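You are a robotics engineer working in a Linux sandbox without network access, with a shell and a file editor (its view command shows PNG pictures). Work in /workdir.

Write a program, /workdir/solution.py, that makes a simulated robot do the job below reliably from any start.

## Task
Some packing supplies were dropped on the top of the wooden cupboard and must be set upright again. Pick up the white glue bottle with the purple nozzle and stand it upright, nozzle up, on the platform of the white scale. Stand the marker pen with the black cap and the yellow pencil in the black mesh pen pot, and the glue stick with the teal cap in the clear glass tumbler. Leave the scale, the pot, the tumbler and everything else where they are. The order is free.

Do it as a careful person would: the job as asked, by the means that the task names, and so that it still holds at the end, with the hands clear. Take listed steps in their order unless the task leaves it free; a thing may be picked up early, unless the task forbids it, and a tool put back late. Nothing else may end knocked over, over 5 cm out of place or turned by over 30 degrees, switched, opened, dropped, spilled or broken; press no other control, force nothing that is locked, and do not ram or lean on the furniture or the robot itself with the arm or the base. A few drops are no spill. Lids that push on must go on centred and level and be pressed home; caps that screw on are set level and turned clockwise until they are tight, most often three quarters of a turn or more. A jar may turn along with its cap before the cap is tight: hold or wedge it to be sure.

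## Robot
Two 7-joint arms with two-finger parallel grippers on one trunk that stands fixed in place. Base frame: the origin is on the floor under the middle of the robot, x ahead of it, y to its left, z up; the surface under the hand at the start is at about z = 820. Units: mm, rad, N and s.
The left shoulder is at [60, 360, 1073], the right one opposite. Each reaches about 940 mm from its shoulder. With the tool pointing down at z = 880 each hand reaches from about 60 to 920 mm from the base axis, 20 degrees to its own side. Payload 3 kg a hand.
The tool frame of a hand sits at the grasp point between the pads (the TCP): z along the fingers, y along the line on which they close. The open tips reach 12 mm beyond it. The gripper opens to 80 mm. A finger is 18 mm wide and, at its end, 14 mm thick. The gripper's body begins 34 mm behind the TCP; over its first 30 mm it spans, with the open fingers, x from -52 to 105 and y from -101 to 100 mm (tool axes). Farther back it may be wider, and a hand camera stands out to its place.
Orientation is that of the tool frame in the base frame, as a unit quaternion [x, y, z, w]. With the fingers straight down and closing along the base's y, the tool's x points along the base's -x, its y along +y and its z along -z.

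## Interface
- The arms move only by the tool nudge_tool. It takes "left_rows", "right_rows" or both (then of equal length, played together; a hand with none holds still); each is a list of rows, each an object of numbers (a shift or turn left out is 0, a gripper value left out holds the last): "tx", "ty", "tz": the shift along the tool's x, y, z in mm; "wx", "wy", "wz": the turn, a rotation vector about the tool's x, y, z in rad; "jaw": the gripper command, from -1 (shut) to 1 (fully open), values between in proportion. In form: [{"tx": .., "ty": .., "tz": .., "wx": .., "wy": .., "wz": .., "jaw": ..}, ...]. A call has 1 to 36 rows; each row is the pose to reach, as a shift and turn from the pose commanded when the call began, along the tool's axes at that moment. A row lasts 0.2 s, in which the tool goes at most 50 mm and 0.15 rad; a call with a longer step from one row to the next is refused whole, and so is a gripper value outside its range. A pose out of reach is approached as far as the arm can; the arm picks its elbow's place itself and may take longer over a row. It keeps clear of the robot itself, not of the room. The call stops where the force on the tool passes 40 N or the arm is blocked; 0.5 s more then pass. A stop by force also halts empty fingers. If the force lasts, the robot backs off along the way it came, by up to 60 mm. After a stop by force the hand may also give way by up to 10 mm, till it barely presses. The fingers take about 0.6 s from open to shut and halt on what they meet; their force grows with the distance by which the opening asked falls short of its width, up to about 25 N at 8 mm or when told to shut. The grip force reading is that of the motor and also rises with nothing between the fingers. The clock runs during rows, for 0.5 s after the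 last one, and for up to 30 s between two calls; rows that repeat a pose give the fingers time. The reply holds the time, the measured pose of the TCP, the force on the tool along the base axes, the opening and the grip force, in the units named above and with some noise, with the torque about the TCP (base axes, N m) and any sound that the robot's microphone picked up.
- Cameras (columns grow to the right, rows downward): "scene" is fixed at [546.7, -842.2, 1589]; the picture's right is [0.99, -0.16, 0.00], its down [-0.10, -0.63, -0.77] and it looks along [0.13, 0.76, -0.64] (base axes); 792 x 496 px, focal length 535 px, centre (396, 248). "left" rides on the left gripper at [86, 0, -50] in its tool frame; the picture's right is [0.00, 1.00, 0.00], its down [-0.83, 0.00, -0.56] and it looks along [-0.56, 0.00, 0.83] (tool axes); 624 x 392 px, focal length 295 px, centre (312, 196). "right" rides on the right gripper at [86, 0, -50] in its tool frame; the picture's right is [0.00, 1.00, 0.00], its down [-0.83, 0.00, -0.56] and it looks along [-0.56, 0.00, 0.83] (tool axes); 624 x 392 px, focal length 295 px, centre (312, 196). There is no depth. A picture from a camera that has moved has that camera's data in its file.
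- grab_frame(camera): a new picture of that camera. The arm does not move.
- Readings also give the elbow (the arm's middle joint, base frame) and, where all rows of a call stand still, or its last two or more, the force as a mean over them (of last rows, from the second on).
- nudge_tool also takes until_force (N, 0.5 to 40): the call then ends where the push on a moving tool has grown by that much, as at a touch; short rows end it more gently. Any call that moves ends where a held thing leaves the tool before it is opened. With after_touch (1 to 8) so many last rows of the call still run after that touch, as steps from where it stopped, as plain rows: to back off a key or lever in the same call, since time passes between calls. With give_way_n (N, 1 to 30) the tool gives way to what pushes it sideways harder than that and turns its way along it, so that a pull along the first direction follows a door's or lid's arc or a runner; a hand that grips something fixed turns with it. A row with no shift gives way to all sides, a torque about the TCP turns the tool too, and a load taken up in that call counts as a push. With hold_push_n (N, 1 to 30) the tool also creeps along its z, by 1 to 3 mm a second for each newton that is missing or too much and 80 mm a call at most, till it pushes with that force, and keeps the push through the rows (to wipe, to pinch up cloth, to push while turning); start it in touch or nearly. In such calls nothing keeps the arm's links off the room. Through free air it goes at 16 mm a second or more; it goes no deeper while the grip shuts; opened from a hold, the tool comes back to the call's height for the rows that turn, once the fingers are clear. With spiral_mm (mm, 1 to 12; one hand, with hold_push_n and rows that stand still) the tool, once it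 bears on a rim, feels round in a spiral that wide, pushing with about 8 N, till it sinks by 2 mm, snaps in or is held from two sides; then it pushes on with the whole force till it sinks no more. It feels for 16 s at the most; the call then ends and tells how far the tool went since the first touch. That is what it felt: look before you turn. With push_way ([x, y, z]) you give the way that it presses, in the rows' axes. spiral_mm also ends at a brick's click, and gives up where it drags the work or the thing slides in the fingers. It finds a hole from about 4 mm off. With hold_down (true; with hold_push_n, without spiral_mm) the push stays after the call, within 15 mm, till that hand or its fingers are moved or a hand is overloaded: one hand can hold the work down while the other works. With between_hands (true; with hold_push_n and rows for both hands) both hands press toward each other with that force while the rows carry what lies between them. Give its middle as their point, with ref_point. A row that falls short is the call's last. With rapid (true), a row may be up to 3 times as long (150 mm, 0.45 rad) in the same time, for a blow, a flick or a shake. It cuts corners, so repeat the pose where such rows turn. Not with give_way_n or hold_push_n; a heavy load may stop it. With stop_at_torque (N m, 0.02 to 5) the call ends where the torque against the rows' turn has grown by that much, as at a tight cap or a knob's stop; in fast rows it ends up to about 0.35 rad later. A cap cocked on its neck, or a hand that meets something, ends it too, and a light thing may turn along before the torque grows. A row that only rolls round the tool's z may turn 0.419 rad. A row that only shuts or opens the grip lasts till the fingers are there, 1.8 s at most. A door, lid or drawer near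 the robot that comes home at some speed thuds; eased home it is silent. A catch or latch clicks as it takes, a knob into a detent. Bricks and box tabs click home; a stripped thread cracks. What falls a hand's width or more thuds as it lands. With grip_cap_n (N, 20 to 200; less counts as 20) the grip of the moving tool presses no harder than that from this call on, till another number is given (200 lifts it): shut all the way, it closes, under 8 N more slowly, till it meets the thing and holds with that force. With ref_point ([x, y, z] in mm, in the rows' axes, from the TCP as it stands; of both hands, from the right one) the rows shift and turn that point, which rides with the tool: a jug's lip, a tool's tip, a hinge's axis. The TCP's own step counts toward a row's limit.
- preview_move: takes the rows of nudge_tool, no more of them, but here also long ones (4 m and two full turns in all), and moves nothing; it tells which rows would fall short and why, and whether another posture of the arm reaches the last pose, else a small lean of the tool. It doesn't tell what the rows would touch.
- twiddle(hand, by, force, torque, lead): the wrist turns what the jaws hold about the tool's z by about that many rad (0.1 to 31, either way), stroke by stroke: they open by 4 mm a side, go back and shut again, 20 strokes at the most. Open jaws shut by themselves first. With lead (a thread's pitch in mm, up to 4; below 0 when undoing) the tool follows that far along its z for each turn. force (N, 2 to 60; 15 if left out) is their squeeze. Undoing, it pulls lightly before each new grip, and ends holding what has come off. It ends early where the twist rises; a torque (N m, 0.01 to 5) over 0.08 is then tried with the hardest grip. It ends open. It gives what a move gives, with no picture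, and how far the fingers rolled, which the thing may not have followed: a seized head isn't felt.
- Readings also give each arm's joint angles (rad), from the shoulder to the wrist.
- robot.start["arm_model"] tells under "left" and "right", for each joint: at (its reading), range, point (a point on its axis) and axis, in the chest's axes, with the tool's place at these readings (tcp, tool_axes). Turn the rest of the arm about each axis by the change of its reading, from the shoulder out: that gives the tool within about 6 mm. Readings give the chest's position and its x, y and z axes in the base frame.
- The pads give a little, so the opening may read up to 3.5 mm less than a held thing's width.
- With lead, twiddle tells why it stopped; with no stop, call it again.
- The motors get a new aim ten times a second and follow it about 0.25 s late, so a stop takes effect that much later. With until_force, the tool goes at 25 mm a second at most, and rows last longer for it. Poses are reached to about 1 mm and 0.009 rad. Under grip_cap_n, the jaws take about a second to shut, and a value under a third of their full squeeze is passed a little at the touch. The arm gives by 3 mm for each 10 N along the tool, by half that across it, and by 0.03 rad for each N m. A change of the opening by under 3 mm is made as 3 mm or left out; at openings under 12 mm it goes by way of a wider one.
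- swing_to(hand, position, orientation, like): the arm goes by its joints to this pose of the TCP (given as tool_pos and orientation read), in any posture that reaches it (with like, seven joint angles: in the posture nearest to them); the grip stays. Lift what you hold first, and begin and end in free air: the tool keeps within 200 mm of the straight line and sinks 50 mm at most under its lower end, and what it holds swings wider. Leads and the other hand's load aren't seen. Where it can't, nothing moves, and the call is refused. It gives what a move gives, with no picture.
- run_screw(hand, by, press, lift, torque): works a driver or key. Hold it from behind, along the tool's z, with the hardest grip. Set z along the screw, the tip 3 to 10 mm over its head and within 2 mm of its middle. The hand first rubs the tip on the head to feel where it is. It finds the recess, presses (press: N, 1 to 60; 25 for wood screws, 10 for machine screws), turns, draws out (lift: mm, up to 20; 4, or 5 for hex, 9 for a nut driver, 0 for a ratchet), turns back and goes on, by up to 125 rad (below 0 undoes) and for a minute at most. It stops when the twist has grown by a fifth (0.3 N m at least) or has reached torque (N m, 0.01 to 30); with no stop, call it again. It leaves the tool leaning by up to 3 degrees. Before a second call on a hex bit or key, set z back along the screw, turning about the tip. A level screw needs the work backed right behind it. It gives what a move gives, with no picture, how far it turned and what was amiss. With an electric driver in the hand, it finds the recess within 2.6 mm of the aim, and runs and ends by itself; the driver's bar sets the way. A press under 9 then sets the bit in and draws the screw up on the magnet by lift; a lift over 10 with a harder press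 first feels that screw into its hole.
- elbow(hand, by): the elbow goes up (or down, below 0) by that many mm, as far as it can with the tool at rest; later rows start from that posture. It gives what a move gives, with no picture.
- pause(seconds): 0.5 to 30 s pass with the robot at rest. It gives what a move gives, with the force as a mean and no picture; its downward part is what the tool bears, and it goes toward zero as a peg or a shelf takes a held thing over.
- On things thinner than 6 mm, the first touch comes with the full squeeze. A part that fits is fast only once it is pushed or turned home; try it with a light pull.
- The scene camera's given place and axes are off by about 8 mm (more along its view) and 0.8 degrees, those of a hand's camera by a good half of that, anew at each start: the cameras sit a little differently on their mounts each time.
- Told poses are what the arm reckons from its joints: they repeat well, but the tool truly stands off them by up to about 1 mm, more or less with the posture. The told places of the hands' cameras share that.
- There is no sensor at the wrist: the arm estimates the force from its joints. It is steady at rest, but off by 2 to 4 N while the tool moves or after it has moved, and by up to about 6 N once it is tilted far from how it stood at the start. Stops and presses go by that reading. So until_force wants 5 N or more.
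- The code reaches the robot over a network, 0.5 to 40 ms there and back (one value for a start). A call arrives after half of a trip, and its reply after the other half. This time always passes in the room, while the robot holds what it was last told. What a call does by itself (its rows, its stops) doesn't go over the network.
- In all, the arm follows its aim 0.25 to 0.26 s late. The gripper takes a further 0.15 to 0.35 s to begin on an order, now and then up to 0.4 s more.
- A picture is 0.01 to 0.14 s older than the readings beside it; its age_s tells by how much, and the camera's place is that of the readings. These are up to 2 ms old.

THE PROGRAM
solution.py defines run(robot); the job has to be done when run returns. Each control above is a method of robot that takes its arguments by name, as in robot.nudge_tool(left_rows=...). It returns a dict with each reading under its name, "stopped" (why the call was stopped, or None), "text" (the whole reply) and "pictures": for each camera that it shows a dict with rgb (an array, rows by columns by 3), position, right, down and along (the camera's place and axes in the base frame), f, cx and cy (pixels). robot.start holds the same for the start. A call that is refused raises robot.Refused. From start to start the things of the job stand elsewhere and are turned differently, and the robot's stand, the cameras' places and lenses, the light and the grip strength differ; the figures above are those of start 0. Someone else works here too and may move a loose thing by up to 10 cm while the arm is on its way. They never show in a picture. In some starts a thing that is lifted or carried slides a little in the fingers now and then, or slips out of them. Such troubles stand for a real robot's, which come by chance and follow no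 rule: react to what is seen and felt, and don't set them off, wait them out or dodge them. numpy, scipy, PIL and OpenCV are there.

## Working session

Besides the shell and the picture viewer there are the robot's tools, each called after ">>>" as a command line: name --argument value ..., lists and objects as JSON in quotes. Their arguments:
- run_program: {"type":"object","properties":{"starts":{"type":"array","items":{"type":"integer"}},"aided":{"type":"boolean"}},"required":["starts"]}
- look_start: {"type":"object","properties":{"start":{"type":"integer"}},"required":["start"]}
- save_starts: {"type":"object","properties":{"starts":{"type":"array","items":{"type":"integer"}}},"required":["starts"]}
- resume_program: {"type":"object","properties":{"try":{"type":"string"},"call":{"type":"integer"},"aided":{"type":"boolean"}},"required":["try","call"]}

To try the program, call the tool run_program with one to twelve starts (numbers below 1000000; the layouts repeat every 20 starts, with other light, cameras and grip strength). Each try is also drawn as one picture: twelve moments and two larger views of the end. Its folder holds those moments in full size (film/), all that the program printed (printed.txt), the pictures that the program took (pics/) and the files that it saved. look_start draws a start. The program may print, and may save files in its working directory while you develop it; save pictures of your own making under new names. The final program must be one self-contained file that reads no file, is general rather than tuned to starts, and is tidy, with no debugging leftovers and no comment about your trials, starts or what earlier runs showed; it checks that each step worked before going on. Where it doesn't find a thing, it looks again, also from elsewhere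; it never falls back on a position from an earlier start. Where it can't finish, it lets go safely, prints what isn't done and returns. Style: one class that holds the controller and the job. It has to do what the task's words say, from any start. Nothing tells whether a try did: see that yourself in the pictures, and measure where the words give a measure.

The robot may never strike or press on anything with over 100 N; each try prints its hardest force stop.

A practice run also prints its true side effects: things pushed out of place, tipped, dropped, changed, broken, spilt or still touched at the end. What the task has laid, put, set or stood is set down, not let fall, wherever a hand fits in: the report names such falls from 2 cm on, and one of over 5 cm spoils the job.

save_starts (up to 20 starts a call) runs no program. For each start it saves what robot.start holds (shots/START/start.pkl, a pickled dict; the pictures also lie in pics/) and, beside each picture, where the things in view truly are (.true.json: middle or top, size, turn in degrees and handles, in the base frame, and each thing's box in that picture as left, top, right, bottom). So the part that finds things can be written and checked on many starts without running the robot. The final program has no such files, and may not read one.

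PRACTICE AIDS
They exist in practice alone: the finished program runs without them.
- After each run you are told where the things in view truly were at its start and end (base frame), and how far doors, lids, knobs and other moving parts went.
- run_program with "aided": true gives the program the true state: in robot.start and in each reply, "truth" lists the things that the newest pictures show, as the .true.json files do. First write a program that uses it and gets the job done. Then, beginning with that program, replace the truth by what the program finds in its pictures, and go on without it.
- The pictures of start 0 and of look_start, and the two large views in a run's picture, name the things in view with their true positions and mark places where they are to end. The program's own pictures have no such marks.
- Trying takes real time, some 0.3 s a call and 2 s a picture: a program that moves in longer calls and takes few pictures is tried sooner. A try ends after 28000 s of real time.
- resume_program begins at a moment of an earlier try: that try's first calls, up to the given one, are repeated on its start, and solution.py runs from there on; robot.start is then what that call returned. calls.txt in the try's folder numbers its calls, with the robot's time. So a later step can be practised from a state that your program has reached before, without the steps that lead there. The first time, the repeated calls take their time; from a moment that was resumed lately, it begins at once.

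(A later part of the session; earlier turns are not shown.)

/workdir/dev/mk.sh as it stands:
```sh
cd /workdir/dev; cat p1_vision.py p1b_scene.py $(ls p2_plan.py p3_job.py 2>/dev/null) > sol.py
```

```bash
cd /workdir; ls; ls dev dev/bak; wc -l solution.py dev/sol.py; cat dev/stub_home.py; cat dev/stub.py
```

```text
dev
pics
runs
shots
solution.py
start0
view
dev:
__pycache__
an.py
bak
cache_0.pkl
cache_1.pkl
cache_10.pkl
cache_11.pkl
cache_12.pkl
cache_13.pkl
cache_14.pkl
cache_15.pkl
cache_16.pkl
cache_17.pkl
cache_18.pkl
cache_19.pkl
cache_2.pkl
cache_3.pkl
cache_4.pkl
cache_5.pkl
cache_6.pkl
cache_7.pkl
cache_8.pkl
cache_9.pkl
cal.py
col.py
common.py
data.py
debug.py
e1.py
ed.py
ends.py
fake.py
grips.pkl
lg.py
lib.py
m2.py
mc_bottle.npy
mc_marker.npy
mc_pencil.npy
mc_stick.npy
mc_stickU.npy
meas.py
mk.sh
none_R19.pkl
none_R3.pkl
o1.txt
o2.txt
oldsol.py
p1_vision.py
p1b_scene.py
p2_plan.py
p3_job.py
route_R1.pkl
route_R10.pkl
rv.py
sol.py
stub.py
stub_home.py
t1.py
t10.py
t11.py
t12.py
t13.py
t14.py
t15.py
t16.py
t17.py
t18.py
t19.py
t19b.py
t2.py
t20.py
t21.py
t22.py
t23.py
t24.py
t25.py
t26.py
t27.py
t28.py
t29.py
t3.py
t30.py
t4.py
t5.py
t6.py
t7.py
t8.py
t9.py
vis.py
world_0.pkl
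world_1.pkl
world_10.pkl
world_11.pkl
world_12.pkl
world_13.pkl
world_14.pkl
world_15.pkl
world_16.pkl
world_17.pkl
world_18.pkl
world_19.pkl
world_2.pkl
world_3.pkl
world_4.pkl
world_5.pkl
world_6.pkl
world_7.pkl
world_8.pkl
world_9.pkl

dev/bak:
p1_vision.py
p1b_scene.py
p2_plan.py
p3_job.py
sol.py
sol_015.py
sol_016.py
sol_018.py
sol_019.py
  1826 solution.py
  1852 dev/sol.py
  3678 total
import sys; sys.path.insert(0,'/workdir/dev')
import numpy as np, debug, sol as M
def body(J):
    rng=np.random.default_rng(int(abs(J.readings['right_tool_pos'][1])*10)); put=J.put; done=set()
    def put2(home,pose):
        name=J.held.name; h=M.HOMES[name]
        if home and h not in done and (name!='marker' or rng.random()<.5):
            done.add(h); W=J.world; group=[h]+[o for o in M.HOMES if M.HOMES[o]==h and M.is_home(W,o)]; old=dict(W.poses)
            rest=M.altered(W,poses={k:v for k,v in W.poses.items() if k not in group}); tries=0
            for _ in range(300):
                s=M.heading(rng.uniform(0,360))*rng.uniform(20,100); pts=M.solid(h,M.shifted(old[h],s+(0,0,6)))
                if M.clearance(rest,np.c_[pts,np.zeros(len(pts))][None],True)[0]<6 or pts[:,0].min()<W.x[0]+10: continue
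                for k in group: W.poses[k]=M.shifted(old[k],s)
                tries+=1
                if M.Job.plan_put(J,True,M.shifted(pose,s))[0]: break
                if tries>8: s=np.zeros(3); break
            else: s=np.zeros(3)
            for k in group: W.poses[k]=M.shifted(old[k],s); J.last_seen[k]=W.poses[k][:3,3]
            pose=M.shifted(pose,s); J.log(f'FAKE shift of {group} by {s}')
        return put(home,pose)
    J.put=put2; M.Job.run(J)
def run(robot): debug.run(robot,body)
import sys; sys.path.insert(0,'/workdir/dev')
from debug import run
```

```bash
cd /workdir/dev; cat debug.py; cat an.py; cat lg.py
```

```text
"""dev wrapper: logs steps (vs truth when aided) to log.txt, views to views.pkl"""
import time,pickle,traceback,numpy as np,sol as M
from scipy.spatial.transform import Rotation as Rot
np.set_printoptions(precision=1,suppress=True,linewidth=220)
NAMES={'glue stick':'glue stick','glue bottle':'craft glue bottle','marker':'marker pen','pencil':'pencil','scale':'kitchen scale','pen pot':'pen pot','tumbler':'tumbler'}
def d(o):
    g=o.grasp; return f"{o.hand[0]} s{g.pose[2,3]:.0f} phi{M.tilt_of(-g.pose[:3,2]):.0f} w{g.width:.0f}/{o.opening:.0f} g{g.cost:.1f} [t{M.tilt_of(-o.tool[:3,2]):.0f} cam{'v' if o.tool[2,0]<-.05 else '^'} c{o.cost:.1f}] @{o.thing[:3,3]}"
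class Spy:
    def __init__(s,robot,log):
        s.r=robot; s.start=robot.start; s.Refused=robot.Refused; s.log=log; s.n=0; s.truth={}; s.t=0; s.fresh=set(); s.pic=None; s.J=None; s.rel=None
        s.note(robot.start)
    def note(s,r):
        s.fresh=set()
        for t in r.get('truth') or []:
            o=s.truth.get(t['name']); s.truth[t['name']]=t; s.fresh.add(t['name'])
            if o and 'centre' in t and 'centre' in o and s.J:
                dd=np.array(t['centre'])-o['centre']; h=s.J.held and NAMES[s.J.held.name]==t['name']
                if not h and (np.abs(dd).max()>1.5 or abs(t.get('tilt',0)-o.get('tilt',0))>2) and 'card' not in t['name']: s.log(f"   TRUE {t['name']} moved {dd} to {t['centre']} tilt {t.get('tilt')}")
                if h:
                    hand=s.J.held.hand
                    if hand+'_tool_pos' in r:
                        rel=Rot.from_quat(r[hand+'_orientation']).inv().apply(np.array(t['centre'])-r[hand+'_tool_pos'])
                        if s.rel is None or np.abs(rel-s.rel).max()>2.5: s.log(f"   INHAND {rel} w{r[hand+'_width']} g{r[hand+'_grip_force']} z{t['centre'][2]}"); s.rel=rel
        if s.J and not s.J.held: s.rel=None
        s.t=r.get('t',s.t)
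    def __getattr__(s,name):
        def f(**k):
            s.n+=1
            try: r=getattr(s.r,name)(**k)
            except s.Refused as e:
                s.log(f"   REFUSED {name} {e} {k if name=='swing_to' else ''} from {s.J.world.postures}".replace('\n',' ')); raise
            s.note(r)
            if name=='grab_frame': s.pic=r['pictures'][k['camera']]
            h=k.get('hand') or ('left' if 'left_rows' in k else 'right')
            if r.get('stopped'): s.log(f"   stop[{name}] {r['stopped'][24:200]} F{r[h+'_contact_force']} z{r[h+'_tool_pos'][2]}")
            for l in r['text'].split('\n'):
                if any(w in l for w in('short','sound','heard','out of reach','microphone')): s.log('   TEXT '+l[:160])
            if name=='swing_to':
                e=np.abs(np.array(r[h+'_joint angles'])-k['like']).max()
                if e>0.15: s.log(f'   swing posture off {e:.2f}')
            return r
        return f
def run(robot,body=None):
    f=open('log.txt','w'); t0=time.time(); store=open('views.pkl','wb'); count=[0]
    def log(x): f.write(f'{spy.n:3d} {spy.t:4.0f}s {x}\n'); f.flush()
    spy=Spy(robot,log); J=M.Job(spy); J.log=log; J.spy=spy; spy.J=J
    def wrap(obj,name,after=None,before=None):
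        g=getattr(obj,name)
        def w(*a,**k):
            if before: before(*a,**k)
            t=time.time(); r=g(*a,**k)
            if after: after(r,time.time()-t,*a,**k)
            return r
        setattr(obj,name,w)
    def err(name,P):
        t=spy.truth.get(NAMES[name])
        if not t: return ''
        return f" err{P[:3,3][:3 if name in M.SHAPES else 2]-t['centre'][:3 if name in M.SHAPES else 2]} tt{t['tilt']}"
    def mv(r,dt,pic,hand):
        r.id=count[0]; count[0]+=1; r.pic=pic
    wrap(M,'make_view',mv)
    def sn(r,dt,*h):
        for v in r:
            pickle.dump(('view',v.id,dict(pic=v.pic,hand=v.hand,robot=v.robot,mount=J.mounts[v.hand],cast=J.casts.get(v.hand),truth=dict(spy.truth),n=spy.n)),store)
        store.flush()
    wrap(J,'snap',sn)
    def light(): return M.Record(**{k:(dict(v) if k in('poses','postures') else v) for k,v in vars(J.world).items() if k!='clutter'})
    def fd(r,dt,world,name,views,x,y):
        ids=[v.id for v in views]; P,q=r
        log(f" find {name} v{ids if len(ids)<5 else len(ids)} q{q:.2f} {P[:3,3]} t{M.tilt_of(P[:3,2]):.0f}{err(name,P)} ({dt:.1f}s)")
        pickle.dump(('find',spy.n,dict(world=light(),name=name,ids=ids,x=x,y=y,result=r,held=J.held and (J.held.name,J.held_pose()))),store)
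    wrap(M,'find',fd)
    pre={}
    def cg0(views): pre['p']=J.held_pose(); pickle.dump(('grip',spy.n,dict(held=J.held,tool=J.tool(J.held.hand),ids=[v.id for v in views])),store)
    def cg(r,dt,views):
        P=J.held_pose(); a=np.degrees(np.arccos(np.clip(P[:3,2]@pre['p'][:3,2],-1,1)))
        q=M.fit(M.SHAPES[J.held.name],P,views,M.loose(1e-3,1e-5),True,(3,))[1]
        log(f" grip v{[v.id for v in views]} ok=True q{q:.2f} moved{(P-pre['p'])[:3,3]} {a:.1f}deg tilt{M.tilt_of(P[:3,2]):.0f}{err(J.held.name,P)} w{J.width(J.held.hand)} ({dt:.1f}s)")
    wrap(J,'check_grip',cg,cg0)
    def pm(r,dt,world,name):
        log(f"PLAN {name} c{world.caution:.0f}: "+('NONE' if r is None else f"{d(r.take)} -> {'HOME' if r.home else 'stage'} {d(r.put)}")+f' ({dt:.1f}s)')
        pickle.dump(('plan',spy.n,dict(world=light(),name=name)),store)
    wrap(M,'plan_move',pm)
    wrap(J,'plan_put',lambda r,dt,*a: log(f" put {'HOME' if r[0] else 'stage'} {d(r[1])} ({dt:.1f}s)"))
    def rt(r,dt,world,hand,goal,load,carrying,spread,stride):
        if r is None or len(r)>2 or dt>1.5: log(f"  route {hand} {r and len(r)} ({dt:.1f}s)")
        if r is None: pickle.dump(('route',spy.n,dict(world=light(),other=world.other,args=(hand,goal,load,carrying,spread,stride))),store)
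    wrap(M,'route',rt)
    wrap(J,'aim',lambda r,dt,w,hand,places,costs,t: None if r else log(f'  aim {hand} failed {t}'))
    def wa(r,dt,o):
        h=M.OTHER[J.held.hand]; c=(J.tool(h)@J.world.arms[h].camera)[:3,3]-o.thing[:3,3]; log(f"  watch d{M.length(c):.0f} el{90-M.tilt_of(M.unit(c)):.0f} side{abs(M.unit(c)@o.tool[:3,1]):.2f} ({dt:.1f}s)")
    wrap(J,'watch',wa)
    wrap(J,'let_go',None,lambda: log('LET GO'))
    wrap(J,'take',lambda r,dt,name,o,t: log(f' take -> {r} w{J.width(o.hand)} F{J.readings[o.hand+"_contact_force"]}'))
    wrap(J,'lower',lambda r,dt,home,o: log(f' lower -> {r} dz{J.tool(o.hand)[2,3]-o.tool[2,3]:.1f}'))
    wrap(J,'review',None,lambda h: h and log(f'REVIEW {sorted(h)}'))
    wrap(J,'check_home',lambda r,dt,n,v: r or log(f'ALARM {n}'))
    wrap(J,'learn_room',lambda r,dt,v: log(f'room z{J.world.z:.1f} {np.array(J.world.x)} {np.array(J.world.y)} ({dt:.0f}s)'))
    cams={}
    def lc(r,dt,views,afresh=False): cams.update({v.id:(v.place,v.axes) for v in views}); pickle.dump(('clutter',spy.n,dict(world=light(),held=np.packbits(J.world.clutter<=0),shape=J.world.clutter.shape,cams=cams,casts=J.casts)),store)
    wrap(J,'learn_clutter',lc)
    wrap(J,'back_off',None,lambda: log('BACK OFF '+traceback.format_exc().strip().split('\n')[-1][:150]))
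    try: (body or M.Job.run)(J)
    except Exception: log(traceback.format_exc()); print('CRASH',traceback.format_exc()[-300:])
    import resource; log(f'end real {time.time()-t0:.0f}s cpu {time.process_time():.0f} rss {resource.getrusage(0).ru_maxrss//1024}'); store.close()
"""anomalies in logs"""
import sys,re,glob
for a in sys.argv[1:]:
  for f in sorted(glob.glob(f'../runs/{a}*/log.txt')):
    print('==',f[8:-8]); plans=[]
    for l in open(f):
        l=l.rstrip(); bad=any(w in l for w in('aim ','NONE','REFUSED','TEXT','False','LET GO','None (','Traceback','posture off','BACK','ALARM','FAKE'))
        m=re.search(r' q([\d.-]+) .*err\[([^\]]*)\]',l)
        if m:
            e=max(abs(float(x)) for x in m[2].split()); q=float(m[1]); cup='pen pot' in l or 'tumbler' in l
            lim=.3 if 'pen pot' in l else .24 if 'tumbler' in l else .55 if 'grip' in l or 'scale' in l else .66
            bad|=e>4.5 or q<lim
        if 'TRUE' in l and any(w in l for w in('pot','tumbler','scale ','twine','stamp','water','fan','sponge','tape','pad')): bad=True
        if 'stop[' in l and 'as much as was asked' not in l and 'left the tool' not in l: bad=True
        if 'PLAN' in l and 'NONE' not in l: plans.append(re.sub(r'.*PLAN (glue )?(\w+) c(-?\d+): (\w) s(-?\d+) phi(\d+).*-> (\w).*',r'\2/\4\5,\6\7',l))
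        if bad or 'end real' in l: print(l[:165])
    print(' '.join(plans))
"""compact log: lg.py RUN [from [to]] ; hides good finds unless -a"""
import sys,re,glob
a=[x for x in sys.argv[1:] if x!='-a']; lo=int(a[1]) if len(a)>1 else 0; hi=int(a[2]) if len(a)>2 else 1e9
for l in open(sorted(glob.glob('/workdir/runs/'+a[0]+'*'))[0]+'/log.txt'):
    l=l.rstrip(); m=re.match(r'\s*(\d+) ',l)
    if m and not lo<=int(m[1])<=hi: continue
    if '-a' not in sys.argv:
        e=re.search(r'err\[([^\]]*)\]',l); q=re.search(r' q(\d\.\d+)',l)
        if e and max(abs(float(x)) for x in e[1].split())<4.5:
            if ' find ' in l and float(q[1])>(0.25 if 'pot' in l else .18 if 'tumbler' in l else .6): continue
            if ' grip ' in l and 'ok=True' in l and float(re.search(r'([\d.]+)deg',l)[1])<4: continue
        if any(w in l for w in(' room z','take -> True','lower -> True',' put HOME',' put stage',' watch d')): continue
        if 'changed by as much' in l and ' F[' in l: l=l[:10]+' touch '+l[l.index(' F['):]
    l=re.sub(r'\(\d+\.\ds\)','',l); l=re.sub(r'\[ +','[',l); l=re.sub(r'(\d)\.( |\])',r'\1\2',l); l=re.sub(r'(\d\d\d)\.\d',r'\1',l); l=re.sub(' +',' ',l).replace('glue ','')
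    print(l[:190])
```

```bash
cd /workdir/dev; sh mk.sh; cmp sol.py bak/sol_019.py; cat p3_job.py | sed -n 1,420p
```

```text
# ---------------------------------------------------------------- the controller and the job

class Job:
    """Drives the robot through the job.

    A step that fails raises RuntimeError, and its thing is tried anew; LookupError means that a thing wasn't found."""

    def __init__(self, robot):
        self.robot, self.readings = robot, dict(robot.start)
        arms = {}
        for hand in HANDS:
            view = make_view(robot.start["pictures"][hand], hand)
            camera = np.linalg.inv(self.tool(hand)) @ frame(view.place, view.axes[:, 2], view.axes[:, 0])
            arms[hand] = make_arm(robot.start["arm_model"][hand], np.array(robot.start["chest position"]), camera)
        self.world = Record(arms=arms, postures={hand: self.posture(hand) for hand in HANDS}, z=820.0, poses={},
                            other=None, caution=CAUTIONS[0], failed=[])
        self.mounts, self.casts, self.flat, self.votes = dict.fromkeys(HANDS, np.zeros(6)), {}, None, 0
        self.held, self.aimed, self.parked, self.last_seen, self.inspected = None, None, set(), {}, []
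        self.unsure, self.alarms = set(), dict.fromkeys(HOMES.values(), 0)
        self.troubles = (RuntimeError, LookupError, ValueError, robot.Refused)

    # Readings and motion

    def call(self, control, **arguments):
        """Works a control and takes over its readings; gives why it was stopped, if it was."""
        reply = getattr(self.robot, control)(**arguments)
        self.readings.update(reply)
        self.world.postures = {hand: self.posture(hand) for hand in HANDS}
        if self.held and self.width(self.held.hand) < 0.4 * self.held.grasp.width:
            name = self.held.name
            self.last_seen[name], self.held, self.aimed = np.r_[self.held_pose()[:2, 3], self.world.z + 20], None, None
            raise RuntimeError(f"the {name} slipped out of the fingers")
        return reply["stopped"]

    def tool(self, hand):
        axes = Rotation.from_quat(self.readings[f"{hand}_orientation"]).as_matrix()
        return frame(np.array(self.readings[f"{hand}_tool_pos"], float), axes[:, 2], axes[:, 0])

    def posture(self, hand):
        return np.array(self.readings[f"{hand}_joint angles"], float)

    def width(self, hand):
        return self.readings[f"{hand}_width"]

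    def holds(self, hand):
        return self.held is not None and self.held.hand == hand

    def held_pose(self):
        return self.tool(self.held.hand) @ np.linalg.inv(self.held.grasp.pose)

    def load(self, hand):
        """The balls of a hand and of what it holds, in its tool frame."""
        balls = hand_balls(self.width(hand))
        if self.holds(hand):
            balls = np.vstack([balls, placed(np.linalg.inv(self.held.grasp.pose), thing_balls(SHAPES[self.held.name]))])
        return balls

    def body(self, hand, load):
        """The balls of an arm and of its load, in the base frame."""
        joints = forward(self.world.arms[hand], self.posture(hand)[None])[1][0]
        return np.vstack([placed(self.tool(hand), load), link_balls(joints)])

    def world_for(self, hand):
        """The world with the other arm in it."""
        return altered(self.world, other=self.body(OTHER[hand], self.load(OTHER[hand])))

    def glide(self, ways, pace=40.0, **guard):
        """Takes tools along straight lines through the poses given for each hand, at pace mm a row."""
        stops, rows = {}, {}
        for hand, poses in ways.items():
            steps = np.linalg.inv(self.tool(hand)) @ np.reshape(poses, (-1, 4, 4))
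            turns = Rotation.from_matrix(steps[:, :3, :3]).as_rotvec()
            stops[hand] = np.vstack([np.zeros(6), np.c_[steps[:, :3, 3], turns]])
        legs = np.diff(list(stops.values()), axis=1)
        counts = np.maximum(length(legs[..., :3]) / pace, length(legs[..., 3:]) / 0.12).max(0).astype(int) + 1
        for hand, way in stops.items():
            line = np.vstack([np.linspace(a, b, count + 1)[1:] for a, b, count in zip(way, way[1:], counts)])
            rows[f"{hand}_rows"] = [dict(zip(("tx", "ty", "tz", "wx", "wy", "wz"), row)) for row in line.tolist()]
        self.parked -= ways.keys()
        return self.call("nudge_tool", **rows, **guard)

    def move(self, hand, poses, pace=40.0, **guard):
        """Glides one tool through free air and checks that it got there."""
        stopped = self.glide({hand: poses}, pace, **guard)
        if stopped or length(self.tool(hand)[:3, 3] - np.reshape(poses, (-1, 4, 4))[-1, :3, 3]) > 5:
            raise RuntimeError(f"the {hand} hand did not get there: {stopped or 'out of reach'}")

    def feel(self, hand, poses, force=9):
        """Moves one tool close by things, ready to stop at a touch."""
        self.move(hand, poses, 5, until_force=force)

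    def set_jaws(self, hand, opening):
        self.call("nudge_tool", **{f"{hand}_rows": [{"jaw": float(opening / 40 - 1)}] * 3})

    def hop(self, hand, posture):
        """Swings an arm by its joints straight to a posture."""
        pose = forward(self.world.arms[hand], posture[None])[0][0]
        self.parked.discard(hand)
        stopped = self.call("swing_to", hand=hand, position=pose[:3, 3].tolist(), like=posture.tolist(),
                            orientation=Rotation.from_matrix(pose[:3, :3]).as_quat().tolist())
        if stopped:
            raise RuntimeError(f"the {hand} arm was stopped: {stopped}")

    def swing(self, hand, goal):
        """Takes an arm to a posture by a way that keeps clear of everything; tells whether there was one."""
        stride = np.inf
        for spread, careful in ((0.45, True), (0.8, True), (0.6, False), (0.9, False)):
            carrying = careful and self.holds(hand)
            hops = route(self.world_for(hand), hand, goal, self.load(hand), carrying, spread, stride)
            try:
                for posture in hops or ():
                    self.hop(hand, posture)
                if hops:
                    return True
            except self.robot.Refused:
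                stride = max(0.7 * length(posture - self.posture(hand)), 0.8)
        return False

    def park(self, hand):
        """Takes an empty hand out of the way, unless it is there."""
        if hand not in self.parked and not self.holds(hand):
            poses = np.array([pointing(PARKING * (1, SIDE[hand], 1), spin) for spin in range(0, 360, 45)])
            postures, cost = best_postures(self.world_for(hand), hand, poses)
            cost += length(postures - self.posture(hand))
            if not any(self.swing(hand, postures[k]) for k in np.argsort(cost)[:3] if np.isfinite(cost[k])):
                raise RuntimeError(f"the {hand} arm found no way out")
            self.parked.add(hand)

    def enter(self, hand, pose, posture):
        """Takes a tool to the pose from which a stroke begins; tells whether it was nearly there already."""
        step = np.linalg.inv(self.tool(hand)) @ pose
        near = length(step[:3, 3]) < 25 and np.trace(step[:3, :3]) > 2.9
        if near and np.abs(posture - self.posture(hand)).max() < 0.6:
            self.move(hand, pose)
            return True
        self.park(OTHER[hand])
        if not self.swing(hand, posture):
            raise RuntimeError(f"the {hand} arm found no way there")
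        return False

    # Looking

    def snap(self, *hands):
        """Views from these hands' cameras, with the robot's own body marked."""
        self.call("pause", seconds=0.5)
        views, fingers = [], len(FINGER)
        for hand in hands:
            view = make_view(self.robot.grab_frame(camera=hand)["pictures"][hand], hand)
            own, other = (self.body(h, hand_balls(self.width(h))) for h in (hand, OTHER[hand]))
            parts = [balls[k:k + fingers] for balls in (own, other) for k in (0, fingers)]
            view.robot = [skin(balls) for balls in parts + list(other[2 * fingers:, None])]
            correct(view, self.mounts[hand])
            view.clear = (~outline_mask(view, view.robot, 8 if self.casts else 25)).astype(np.uint8)
            if self.casts:
                classify(view, self.casts[hand])
            views.append(view)
        return views

    def aim(self, world, hand, places, costs, target):
        """Brings a hand's camera to look at the target from one of these places; tells whether it could."""
        postures = vantages(world, hand, places, costs, target, self.load(hand))
        return any(self.swing(hand, posture) for posture in postures)

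    def look(self, wish, target):
        """Views of the target from near the wished place, by the hand of that side."""
        hand, target = "left" if wish[1] > 0 else "right", np.array(target)
        hand = OTHER[hand] if self.holds(hand) else hand
        if abs(self.tool(OTHER[hand])[1, 3] - wish[1]) < 450:
            self.park(OTHER[hand])
        world, places = self.world_for(hand), wish + np.vstack([np.zeros(3)] + [SPOKES * far for far in (50, 110, 190)])
        costs = length(places - wish) / 50 + 6 * hidden_share(world, places, target[None])
        return self.snap(hand) if self.aim(world, hand, places, costs, target) else []

    def watch(self, option):
        """Brings the free hand's camera to see the held thing from the side, and out of the way of setting it down."""
        hand, rise = self.held.hand, option.loaded[1]
        spine = moved(option.thing, np.outer(np.linspace(-0.9, 0.9, 7), SHAPES[self.held.name].half * UP))
        way, far, tilt = combinations(np.arange(0, 360, 15), (270, 350, 450), (36, 49, 62, 75))
        sights, target = heading(way, tilt), option.thing[:3, 3] + 0.4 * rise
        places, body = target + far[:, None] * sights, self.body(hand, hand_balls(self.width(hand)))
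        lowered = altered(self.world, other=body - np.r_[rise, ARM_GAP])
        costs = far / 100 + np.abs(tilt - 60) / 15 - 4 * np.abs(sights @ option.tool[:3, 1])
        costs += 10 * hidden_share(lowered, places, spine)
        swept = [body + np.r_[end - rise, 0] for end in (0 * UP, option.empty[1])] + [self.body(hand, self.load(hand))]
        self.aim(altered(self.world, other=np.vstack(swept)), OTHER[hand], places, costs, target)

    def scan(self):
        """Views of the whole top from above."""
        (_, back), (right, left), z, views = self.world.x, self.world.y, self.world.z, []
        for y, ahead in ((right + 450, 0), (right + 150, 0), (right + 750, 0), (left - 550, 300), (left - 400, 0)):
            with suppress(*self.troubles):
                views += self.look((back - 190, y, z + 380), (back - 190, y + ahead, z + 0.4 * ahead))
        return views

    def learn_room(self, views):
        """Calibrates the cameras on these views and finds the top's height and edges."""
        self.mounts, self.world.z = calibrate(views, self.world.z)
        for view in views:
            view.clear = (~outline_mask(view, view.robot, 8)).astype(np.uint8)
        self.casts = {hand: colour_cast([view for view in views if view.hand == hand], self.world.z) for hand in HANDS}
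        for view in views:
            classify(view, self.casts[view.hand])
        self.world.x, self.world.y = find_top(views, self.world.z)

    def learn_clutter(self, views, afresh=False):
        """Works out what stands on the top besides the known things, from new views and unless afresh the old ones."""
        for view in views:
            view.known = outline_mask(view, [solid(*thing) for thing in self.world.poses.items()], 3).astype(np.uint8)
        if afresh:
            self.flat, self.votes = find_flat(views, self.world.z), 0
        self.votes = self.votes + count_votes(views, self.world, self.flat)
        held = carve(*self.votes, self.world.x[1])
        self.world.clutter = distances(held) - np.maximum(distances(~held) - CELL, 0)

    def survey(self):
        """Looks the top over, first from its front edge and then from above, and finds the things of the job."""
        views = []
        for place, *angles in SURVEY:
            self.glide({h: pointing(np.multiply(place, (1, SIDE[h], 1)), *np.multiply(angles, (SIDE[h], 1, SIDE[h])))
                        for h in HANDS})
            views += self.snap(*HANDS)
        self.learn_room(views)
        self.learn_clutter(views, afresh=True)
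        views = [altered(view, tones=None) for view in views + self.scan()]
        self.learn_room(views)
        for name in SURE:
            self.locate(name, views)
        self.learn_clutter(views, afresh=True)

    def past_held(self, views):
        """These views without what the held thing hides in them."""
        return [hiding(view, [solid(self.held.name, self.held_pose())]) for view in views] if self.held else views

    def locate(self, name, views, near=None):
        """Finds a thing in views, near a place or anywhere on the top; tells whether it did."""
        if not views:
            return False
        x, y = (self.world.x, self.world.y) if near is None else np.add.outer(near[:2], (-115, 115))
        pose, quality = find(self.world, name, self.past_held(views), x, y)
        if quality > SURE[name]:
            self.world.poses[name] = pose
        if quality > SURE[name] or near is None:
            self.last_seen[name] = pose[:3, 3]
        return quality > SURE[name]

    def look_for(self, name, views):
        """Finds a thing about where it was last seen: in these views, else in new ones from other sides."""
        near = self.last_seen[name]
        for offset in LOOKS:
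            if (name not in SHAPES or shows_depth(views, near)) and self.locate(name, views, near):
                return True
            views = views[-2:] + self.look(near + offset, near)
        return self.locate(name, views, near)

    def relocate(self, name, views=()):
        """Finds a thing anew, if need be over the whole top."""
        if name in self.last_seen and self.look_for(name, list(views)):
            return
        self.world.poses.pop(name, None)
        if not self.locate(name, self.scan()) and not (name in self.last_seen and self.look_for(name, [])):
            raise LookupError(f"the {name} is not to be seen")

    def inspect(self, place):
        """Looks at the clutter by a place from all round, unless that has been done; tells whether it did."""
        if any(length(place - other) < 80 for other in self.inspected):
            return False
        self.inspected.append(place)
        self.learn_clutter([view for offset in ROUND_LOOKS for view in self.look(place + offset, place)])
        return True

    def check_grip(self, views):
        """Finds how the held thing sits in the fingers; tells whether it showed clearly."""
        tool = self.tool(self.held.hand)
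        pose, quality = fit_held(SHAPES[self.held.name], self.held_pose(), tool, views)
        if quality > 0.4:
            self.held.grasp = Record(pose=np.linalg.inv(pose) @ tool, width=self.held.grasp.width, cost=0.0)
        return quality > 0.55

    def check_home(self, name, views):
        """Tells whether a home stands where it stood, by these views; after two alarms it is taken to."""
        place = self.world.poses[name][:3, 3]
        pose, quality = find(self.world, name, self.past_held(views), *np.add.outer(place[:2], (-115, 115)))
        if length(pose[:3, 3] - place) < 12 or quality < GLIMPSED[name] or self.alarms[name] == 2:
            return True
        self.alarms[name] += 1
        self.unsure.add(name)
        return False

    def review(self, homes):
        """Looks anew at these homes and at what belongs there."""
        for home in sorted(homes):
            self.unsure.discard(home)
            with suppress(*self.troubles):
                place = self.last_seen[home] + 50 * UP
                views = [view for offset in LOOKS[:2] for view in self.look(place + offset, place)]
                self.relocate(home, views)
                for name in HOMES:
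                    if HOMES[name] == home and length(self.last_seen[name] - place) < 150:
                        self.relocate(name, views)

    # Taking and setting down

    def approach(self, name, option, trusting):
        """Brings the open fingers near a thing. Gives the option as corrected by sight, or None if it no longer fits.

        When trusting, it goes on even though the hand's own camera doesn't make the thing out."""
        hand, self.aimed = option.hand, option.tool
        self.unsure |= {other for other, pose in self.world.poses.items()
                        if other not in SHAPES and length((pose - option.tool)[:2, 3]) < 160}
        self.set_jaws(hand, 80)
        self.enter(hand, shifted(option.tool, option.empty[1]), option.entry)
        for back in (40, 25):
            found = self.locate(name, self.snap(hand), option.thing[:3, 3]) or trusting
            fresh = corrected(self.world, name, option)
            if not found or not fresh:
                self.move(hand, shifted(option.tool, option.empty[1]))
                self.relocate(name, self.snap(hand))
                return None
            if back == 40 or fresh.opening != option.opening:
                self.set_jaws(hand, fresh.opening)
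            option = fresh
            self.feel(hand, shifted(option.tool, -back * option.tool[:3, 2]))
        return option

    def take(self, name, option, trusting):
        """Picks a thing up; tells whether it was where the plan had it."""
        hand, option = option.hand, self.approach(name, option, trusting)
        if not option:
            return False
        if name == "pencil" and option.thing[2, 3] < self.world.z + 6:
            self.feel(hand, shifted(option.tool, 4 * UP))
            if self.glide({hand: shifted(option.tool, -3 * UP)}, 0.5, until_force=5):
                self.glide({hand: shifted(self.tool(hand), 1.5 * UP)})
        else:
            self.feel(hand, option.tool)
        self.set_jaws(hand, 0)
        del self.world.poses[name]
        if not -6 < self.width(hand) - option.grasp.width < 4 or self.width(hand) < 2:
            raise RuntimeError(f"the fingers missed the {name}")
        origin = option.thing if askew(option.thing) < 3 else None
        self.held = Record(hand=hand, name=name, grasp=lifted(name, option), origin=origin)
        self.feel(hand, shifted(option.tool, option.loaded), 14)
        return True

    def plan_put(self, home, pose):
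        """How to set the held thing down: at home or not, near that pose if it can be; else on any free spot."""
        hand, name, grasp, options = self.held.hand, self.held.name, self.held.grasp, {}
        if pose is not None:
            poses, bias, rise = goal_poses(self.world, name) if home else (rolled(SHAPES[name], pose), 0.0, SETTING)
            change = length(poses[:, :3, 3] - pose[:3, 3]) / 10 + 5 * length(poses[:, :3, 0] - pose[:3, 0])
            bias += np.minimum(change, 4)
            options = options_for(self.world, hand, name, poses[None], [grasp], rise, bias, tries=40)
        if not options:
            spare, bias = spare_poses(self.world, name)
            home, options = False, options_for(self.world, hand, name, spare, [grasp], SETTING, bias)
        if not options:
            raise RuntimeError(f"there is no way to set the {name} down")
        return home, min(options.values(), key=lambda option: option.cost)

    def line_up(self, home, pose):
        """Brings the held thing over its place, and the other hand's camera to see both.

        If its home seems to have been moved, the thing goes back to where it lay."""
        hand, name, checked = self.held.hand, self.held.name, False
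        for _ in range(7):
            home, option = self.plan_put(home, pose)
            pose, self.aimed = option.thing, option.tool
            if self.enter(hand, shifted(option.tool, option.loaded[1]), option.entry) and checked:
                return home, option
            self.watch(option)
            views = self.snap(*HANDS)
            self.check_grip(views)
            checked = not home or self.check_home(HOMES[name], views)
            if not checked:
                home, pose = False, self.held.origin
        raise RuntimeError(f"the place for the {name} keeps changing")

    def lower(self, home, option):
        """Lowers the held thing till it rests; tells whether it may be let go there."""
        hand, name, tilt = self.held.hand, self.held.name, tilt_of(option.thing[:3, 2])
        beyond = 2 if abs(tilt - 90) < 10 else 14
        touched = (self.glide({hand: shifted(option.tool, 7 * UP)}, 5, until_force=9)
                   or self.glide({hand: shifted(option.tool, -beyond * UP)}, 0.8, until_force=5))
        if self.tool(hand)[2, 3] > option.tool[2, 3] + 25:
            return False
        views = self.snap(*HANDS)
        by_touch = not self.check_grip(views) or SHAPES[name].round
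        if home and HOMES[name] == "pen pot" and not self.check_home("pen pot", views):
            return False
        pose = self.held_pose()
        rests = lowest(SHAPES[name], pose) < floor_under(self.world, pose) + (25 if touched and by_touch else 9)
        true = pose[:3, 2] @ option.thing[:3, 2] > math.cos(math.radians(7 if tilt < 5 else 12))
        return rests and true and (not home or is_home(self.world, name, pose))

    def put(self, home, pose):
        """Sets the held thing down, at its home or on a free spot, and sees where it has come to rest."""
        hand, name = self.held.hand, self.held.name
        for _ in range(3):
            home, option = self.line_up(home, pose)
            if self.lower(home, option):
                break
            pose = option.thing
            self.move(hand, shifted(option.tool, option.loaded[1]), 15)
        else:
            raise RuntimeError(f"the {name} does not come to rest")
        self.world.poses[name], self.last_seen[name], self.held = self.held_pose(), self.held_pose()[:3, 3], None
        self.set_jaws(hand, option.opening)
        self.move(hand, shifted(self.tool(hand), option.empty), 15)
        self.aimed = None
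        self.relocate(name, self.snap(*HANDS))

    # The job

    def withdraw(self):
        """Takes hands that are among the things up and out."""
        for hand in HANDS:
            if self.tool(hand)[2, 3] < self.world.z + 170:
                if not self.holds(hand):
```

```bash
cd /workdir/dev; cat p3_job.py | sed -n 421,900p
```

```text
                    self.set_jaws(hand, min(self.width(hand) + 10, 80))
                way = UP if self.holds(hand) else -self.tool(hand)[:3, 2]
                self.glide({hand: shifted(self.tool(hand), 80 * way)}, 15)

    def let_go(self):
        """Lowers the held thing over the freest spot nearby, till it touches, and lets it go."""
        hand, name, tool = self.held.hand, self.held.name, self.tool(self.held.hand)
        drop = (lowest(SHAPES[name], self.held_pose()) - self.world.z) * UP
        sides = level_grid(0, 30, (-150, 91), (-150, 151)).reshape(-1, 3)
        ways = along_way(tool, np.stack([sides, sides - drop + 12 * UP], 1))
        gap = clearance(self.world_for(hand), placed(ways, self.load(hand)), True).min(0)
        inset = self.held_pose()[0, 3] + sides[:, 0] - self.world.x[0] - SHAPES[name].half
        merit = np.minimum(np.minimum(gap, inset), 30) - 0.05 * length(sides)
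        self.glide({hand: shifted(tool, sides[merit.argmax()])}, 15)
        self.glide({hand: shifted(self.tool(hand), -drop - 5 * UP)}, 15, until_force=6)
        self.last_seen[name], self.held = self.held_pose()[:3, 3], None
        self.set_jaws(hand, min(self.width(hand) + 20, 80))
        self.glide({hand: shifted(self.tool(hand), -80 * self.tool(hand)[:3, 2])}, 15)

    def back_off(self):
        """After a failed step: notes the pose it aimed at, and gets the hands clear and empty."""
        if self.aimed is not None:
            self.world.failed.append(self.aimed)
        with suppress(*self.troubles):
            self.withdraw()
        with suppress(*self.troubles):
            if self.held:
                self.put(False, None)
        with suppress(*self.troubles):
            if self.held:
                self.let_go()
        self.aimed = None

    def plan(self, name):
        """The next move for a thing. Where room is short it looks closer, and then makes do with less margin."""
        for caution in CAUTIONS:
            self.world.caution = caution
            plan = plan_move(self.world, name)
            if (plan is None or plan.take.cost > CRAMPED) and self.inspect(self.world.poses[name][:3, 3]):
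                plan = plan_move(self.world, name)
            if plan is None and self.inspect(self.world.poses[HOMES[name]][:3, 3]):
                plan = plan_move(self.world, name)
            if plan:
                return plan
        return None

    def deliver(self, name):
        """Brings a thing home, by as many moves as it takes."""
        misses = 0
        for _ in range(12):
            try:
                self.review(self.unsure)
                for needed in (HOMES[name], name):
                    if needed not in self.world.poses:
                        self.relocate(needed)
                if is_home(self.world, name):
                    return
                plan = self.plan(name)
                if plan is None:
                    return
                misses = 0 if self.take(name, plan.take, misses > 1) else misses + 1
                if misses > 1:
                    self.world.failed.append(plan.take.tool)
                if self.held:
                    self.put(plan.home, plan.put.thing)
            except self.troubles as trouble:
                print(f"Trouble with the {name}: {trouble}.")
                self.back_off()
                if isinstance(trouble, LookupError):
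                    return

    def deliver_all(self):
        """Brings all things home, a leaning bottle first, and goes round again for any that isn't seen there."""
        names = list(HOMES)
        if "glue bottle" in self.world.poses and tilt_of(self.world.poses["glue bottle"][:3, 2]) < 75:
            names.sort(key=lambda name: name != "glue bottle")
        for _ in range(3):
            for name in names:
                self.deliver(name)
            self.review(set(HOMES.values()))
            if all(is_home(self.world, name) for name in names):
                return

    def run(self):
        """Does the job, takes the hands clear and tells what isn't done."""
        try:
            self.survey()
        except self.troubles as trouble:
            print(f"The cupboard could not be surveyed: {trouble}.")
        else:
            self.deliver_all()
            for hand in HANDS:
                with suppress(*self.troubles):
                    self.park(hand)
        for name, home in HOMES.items():
            if not is_home(self.world, name):
                print(f"Not done: the {name} is not in its place at the {home}.")


def run(robot):
    Job(robot).run()
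```

```bash
cd /workdir; cp dev/stub_home.py solution.py
```

```text
(no output)
```

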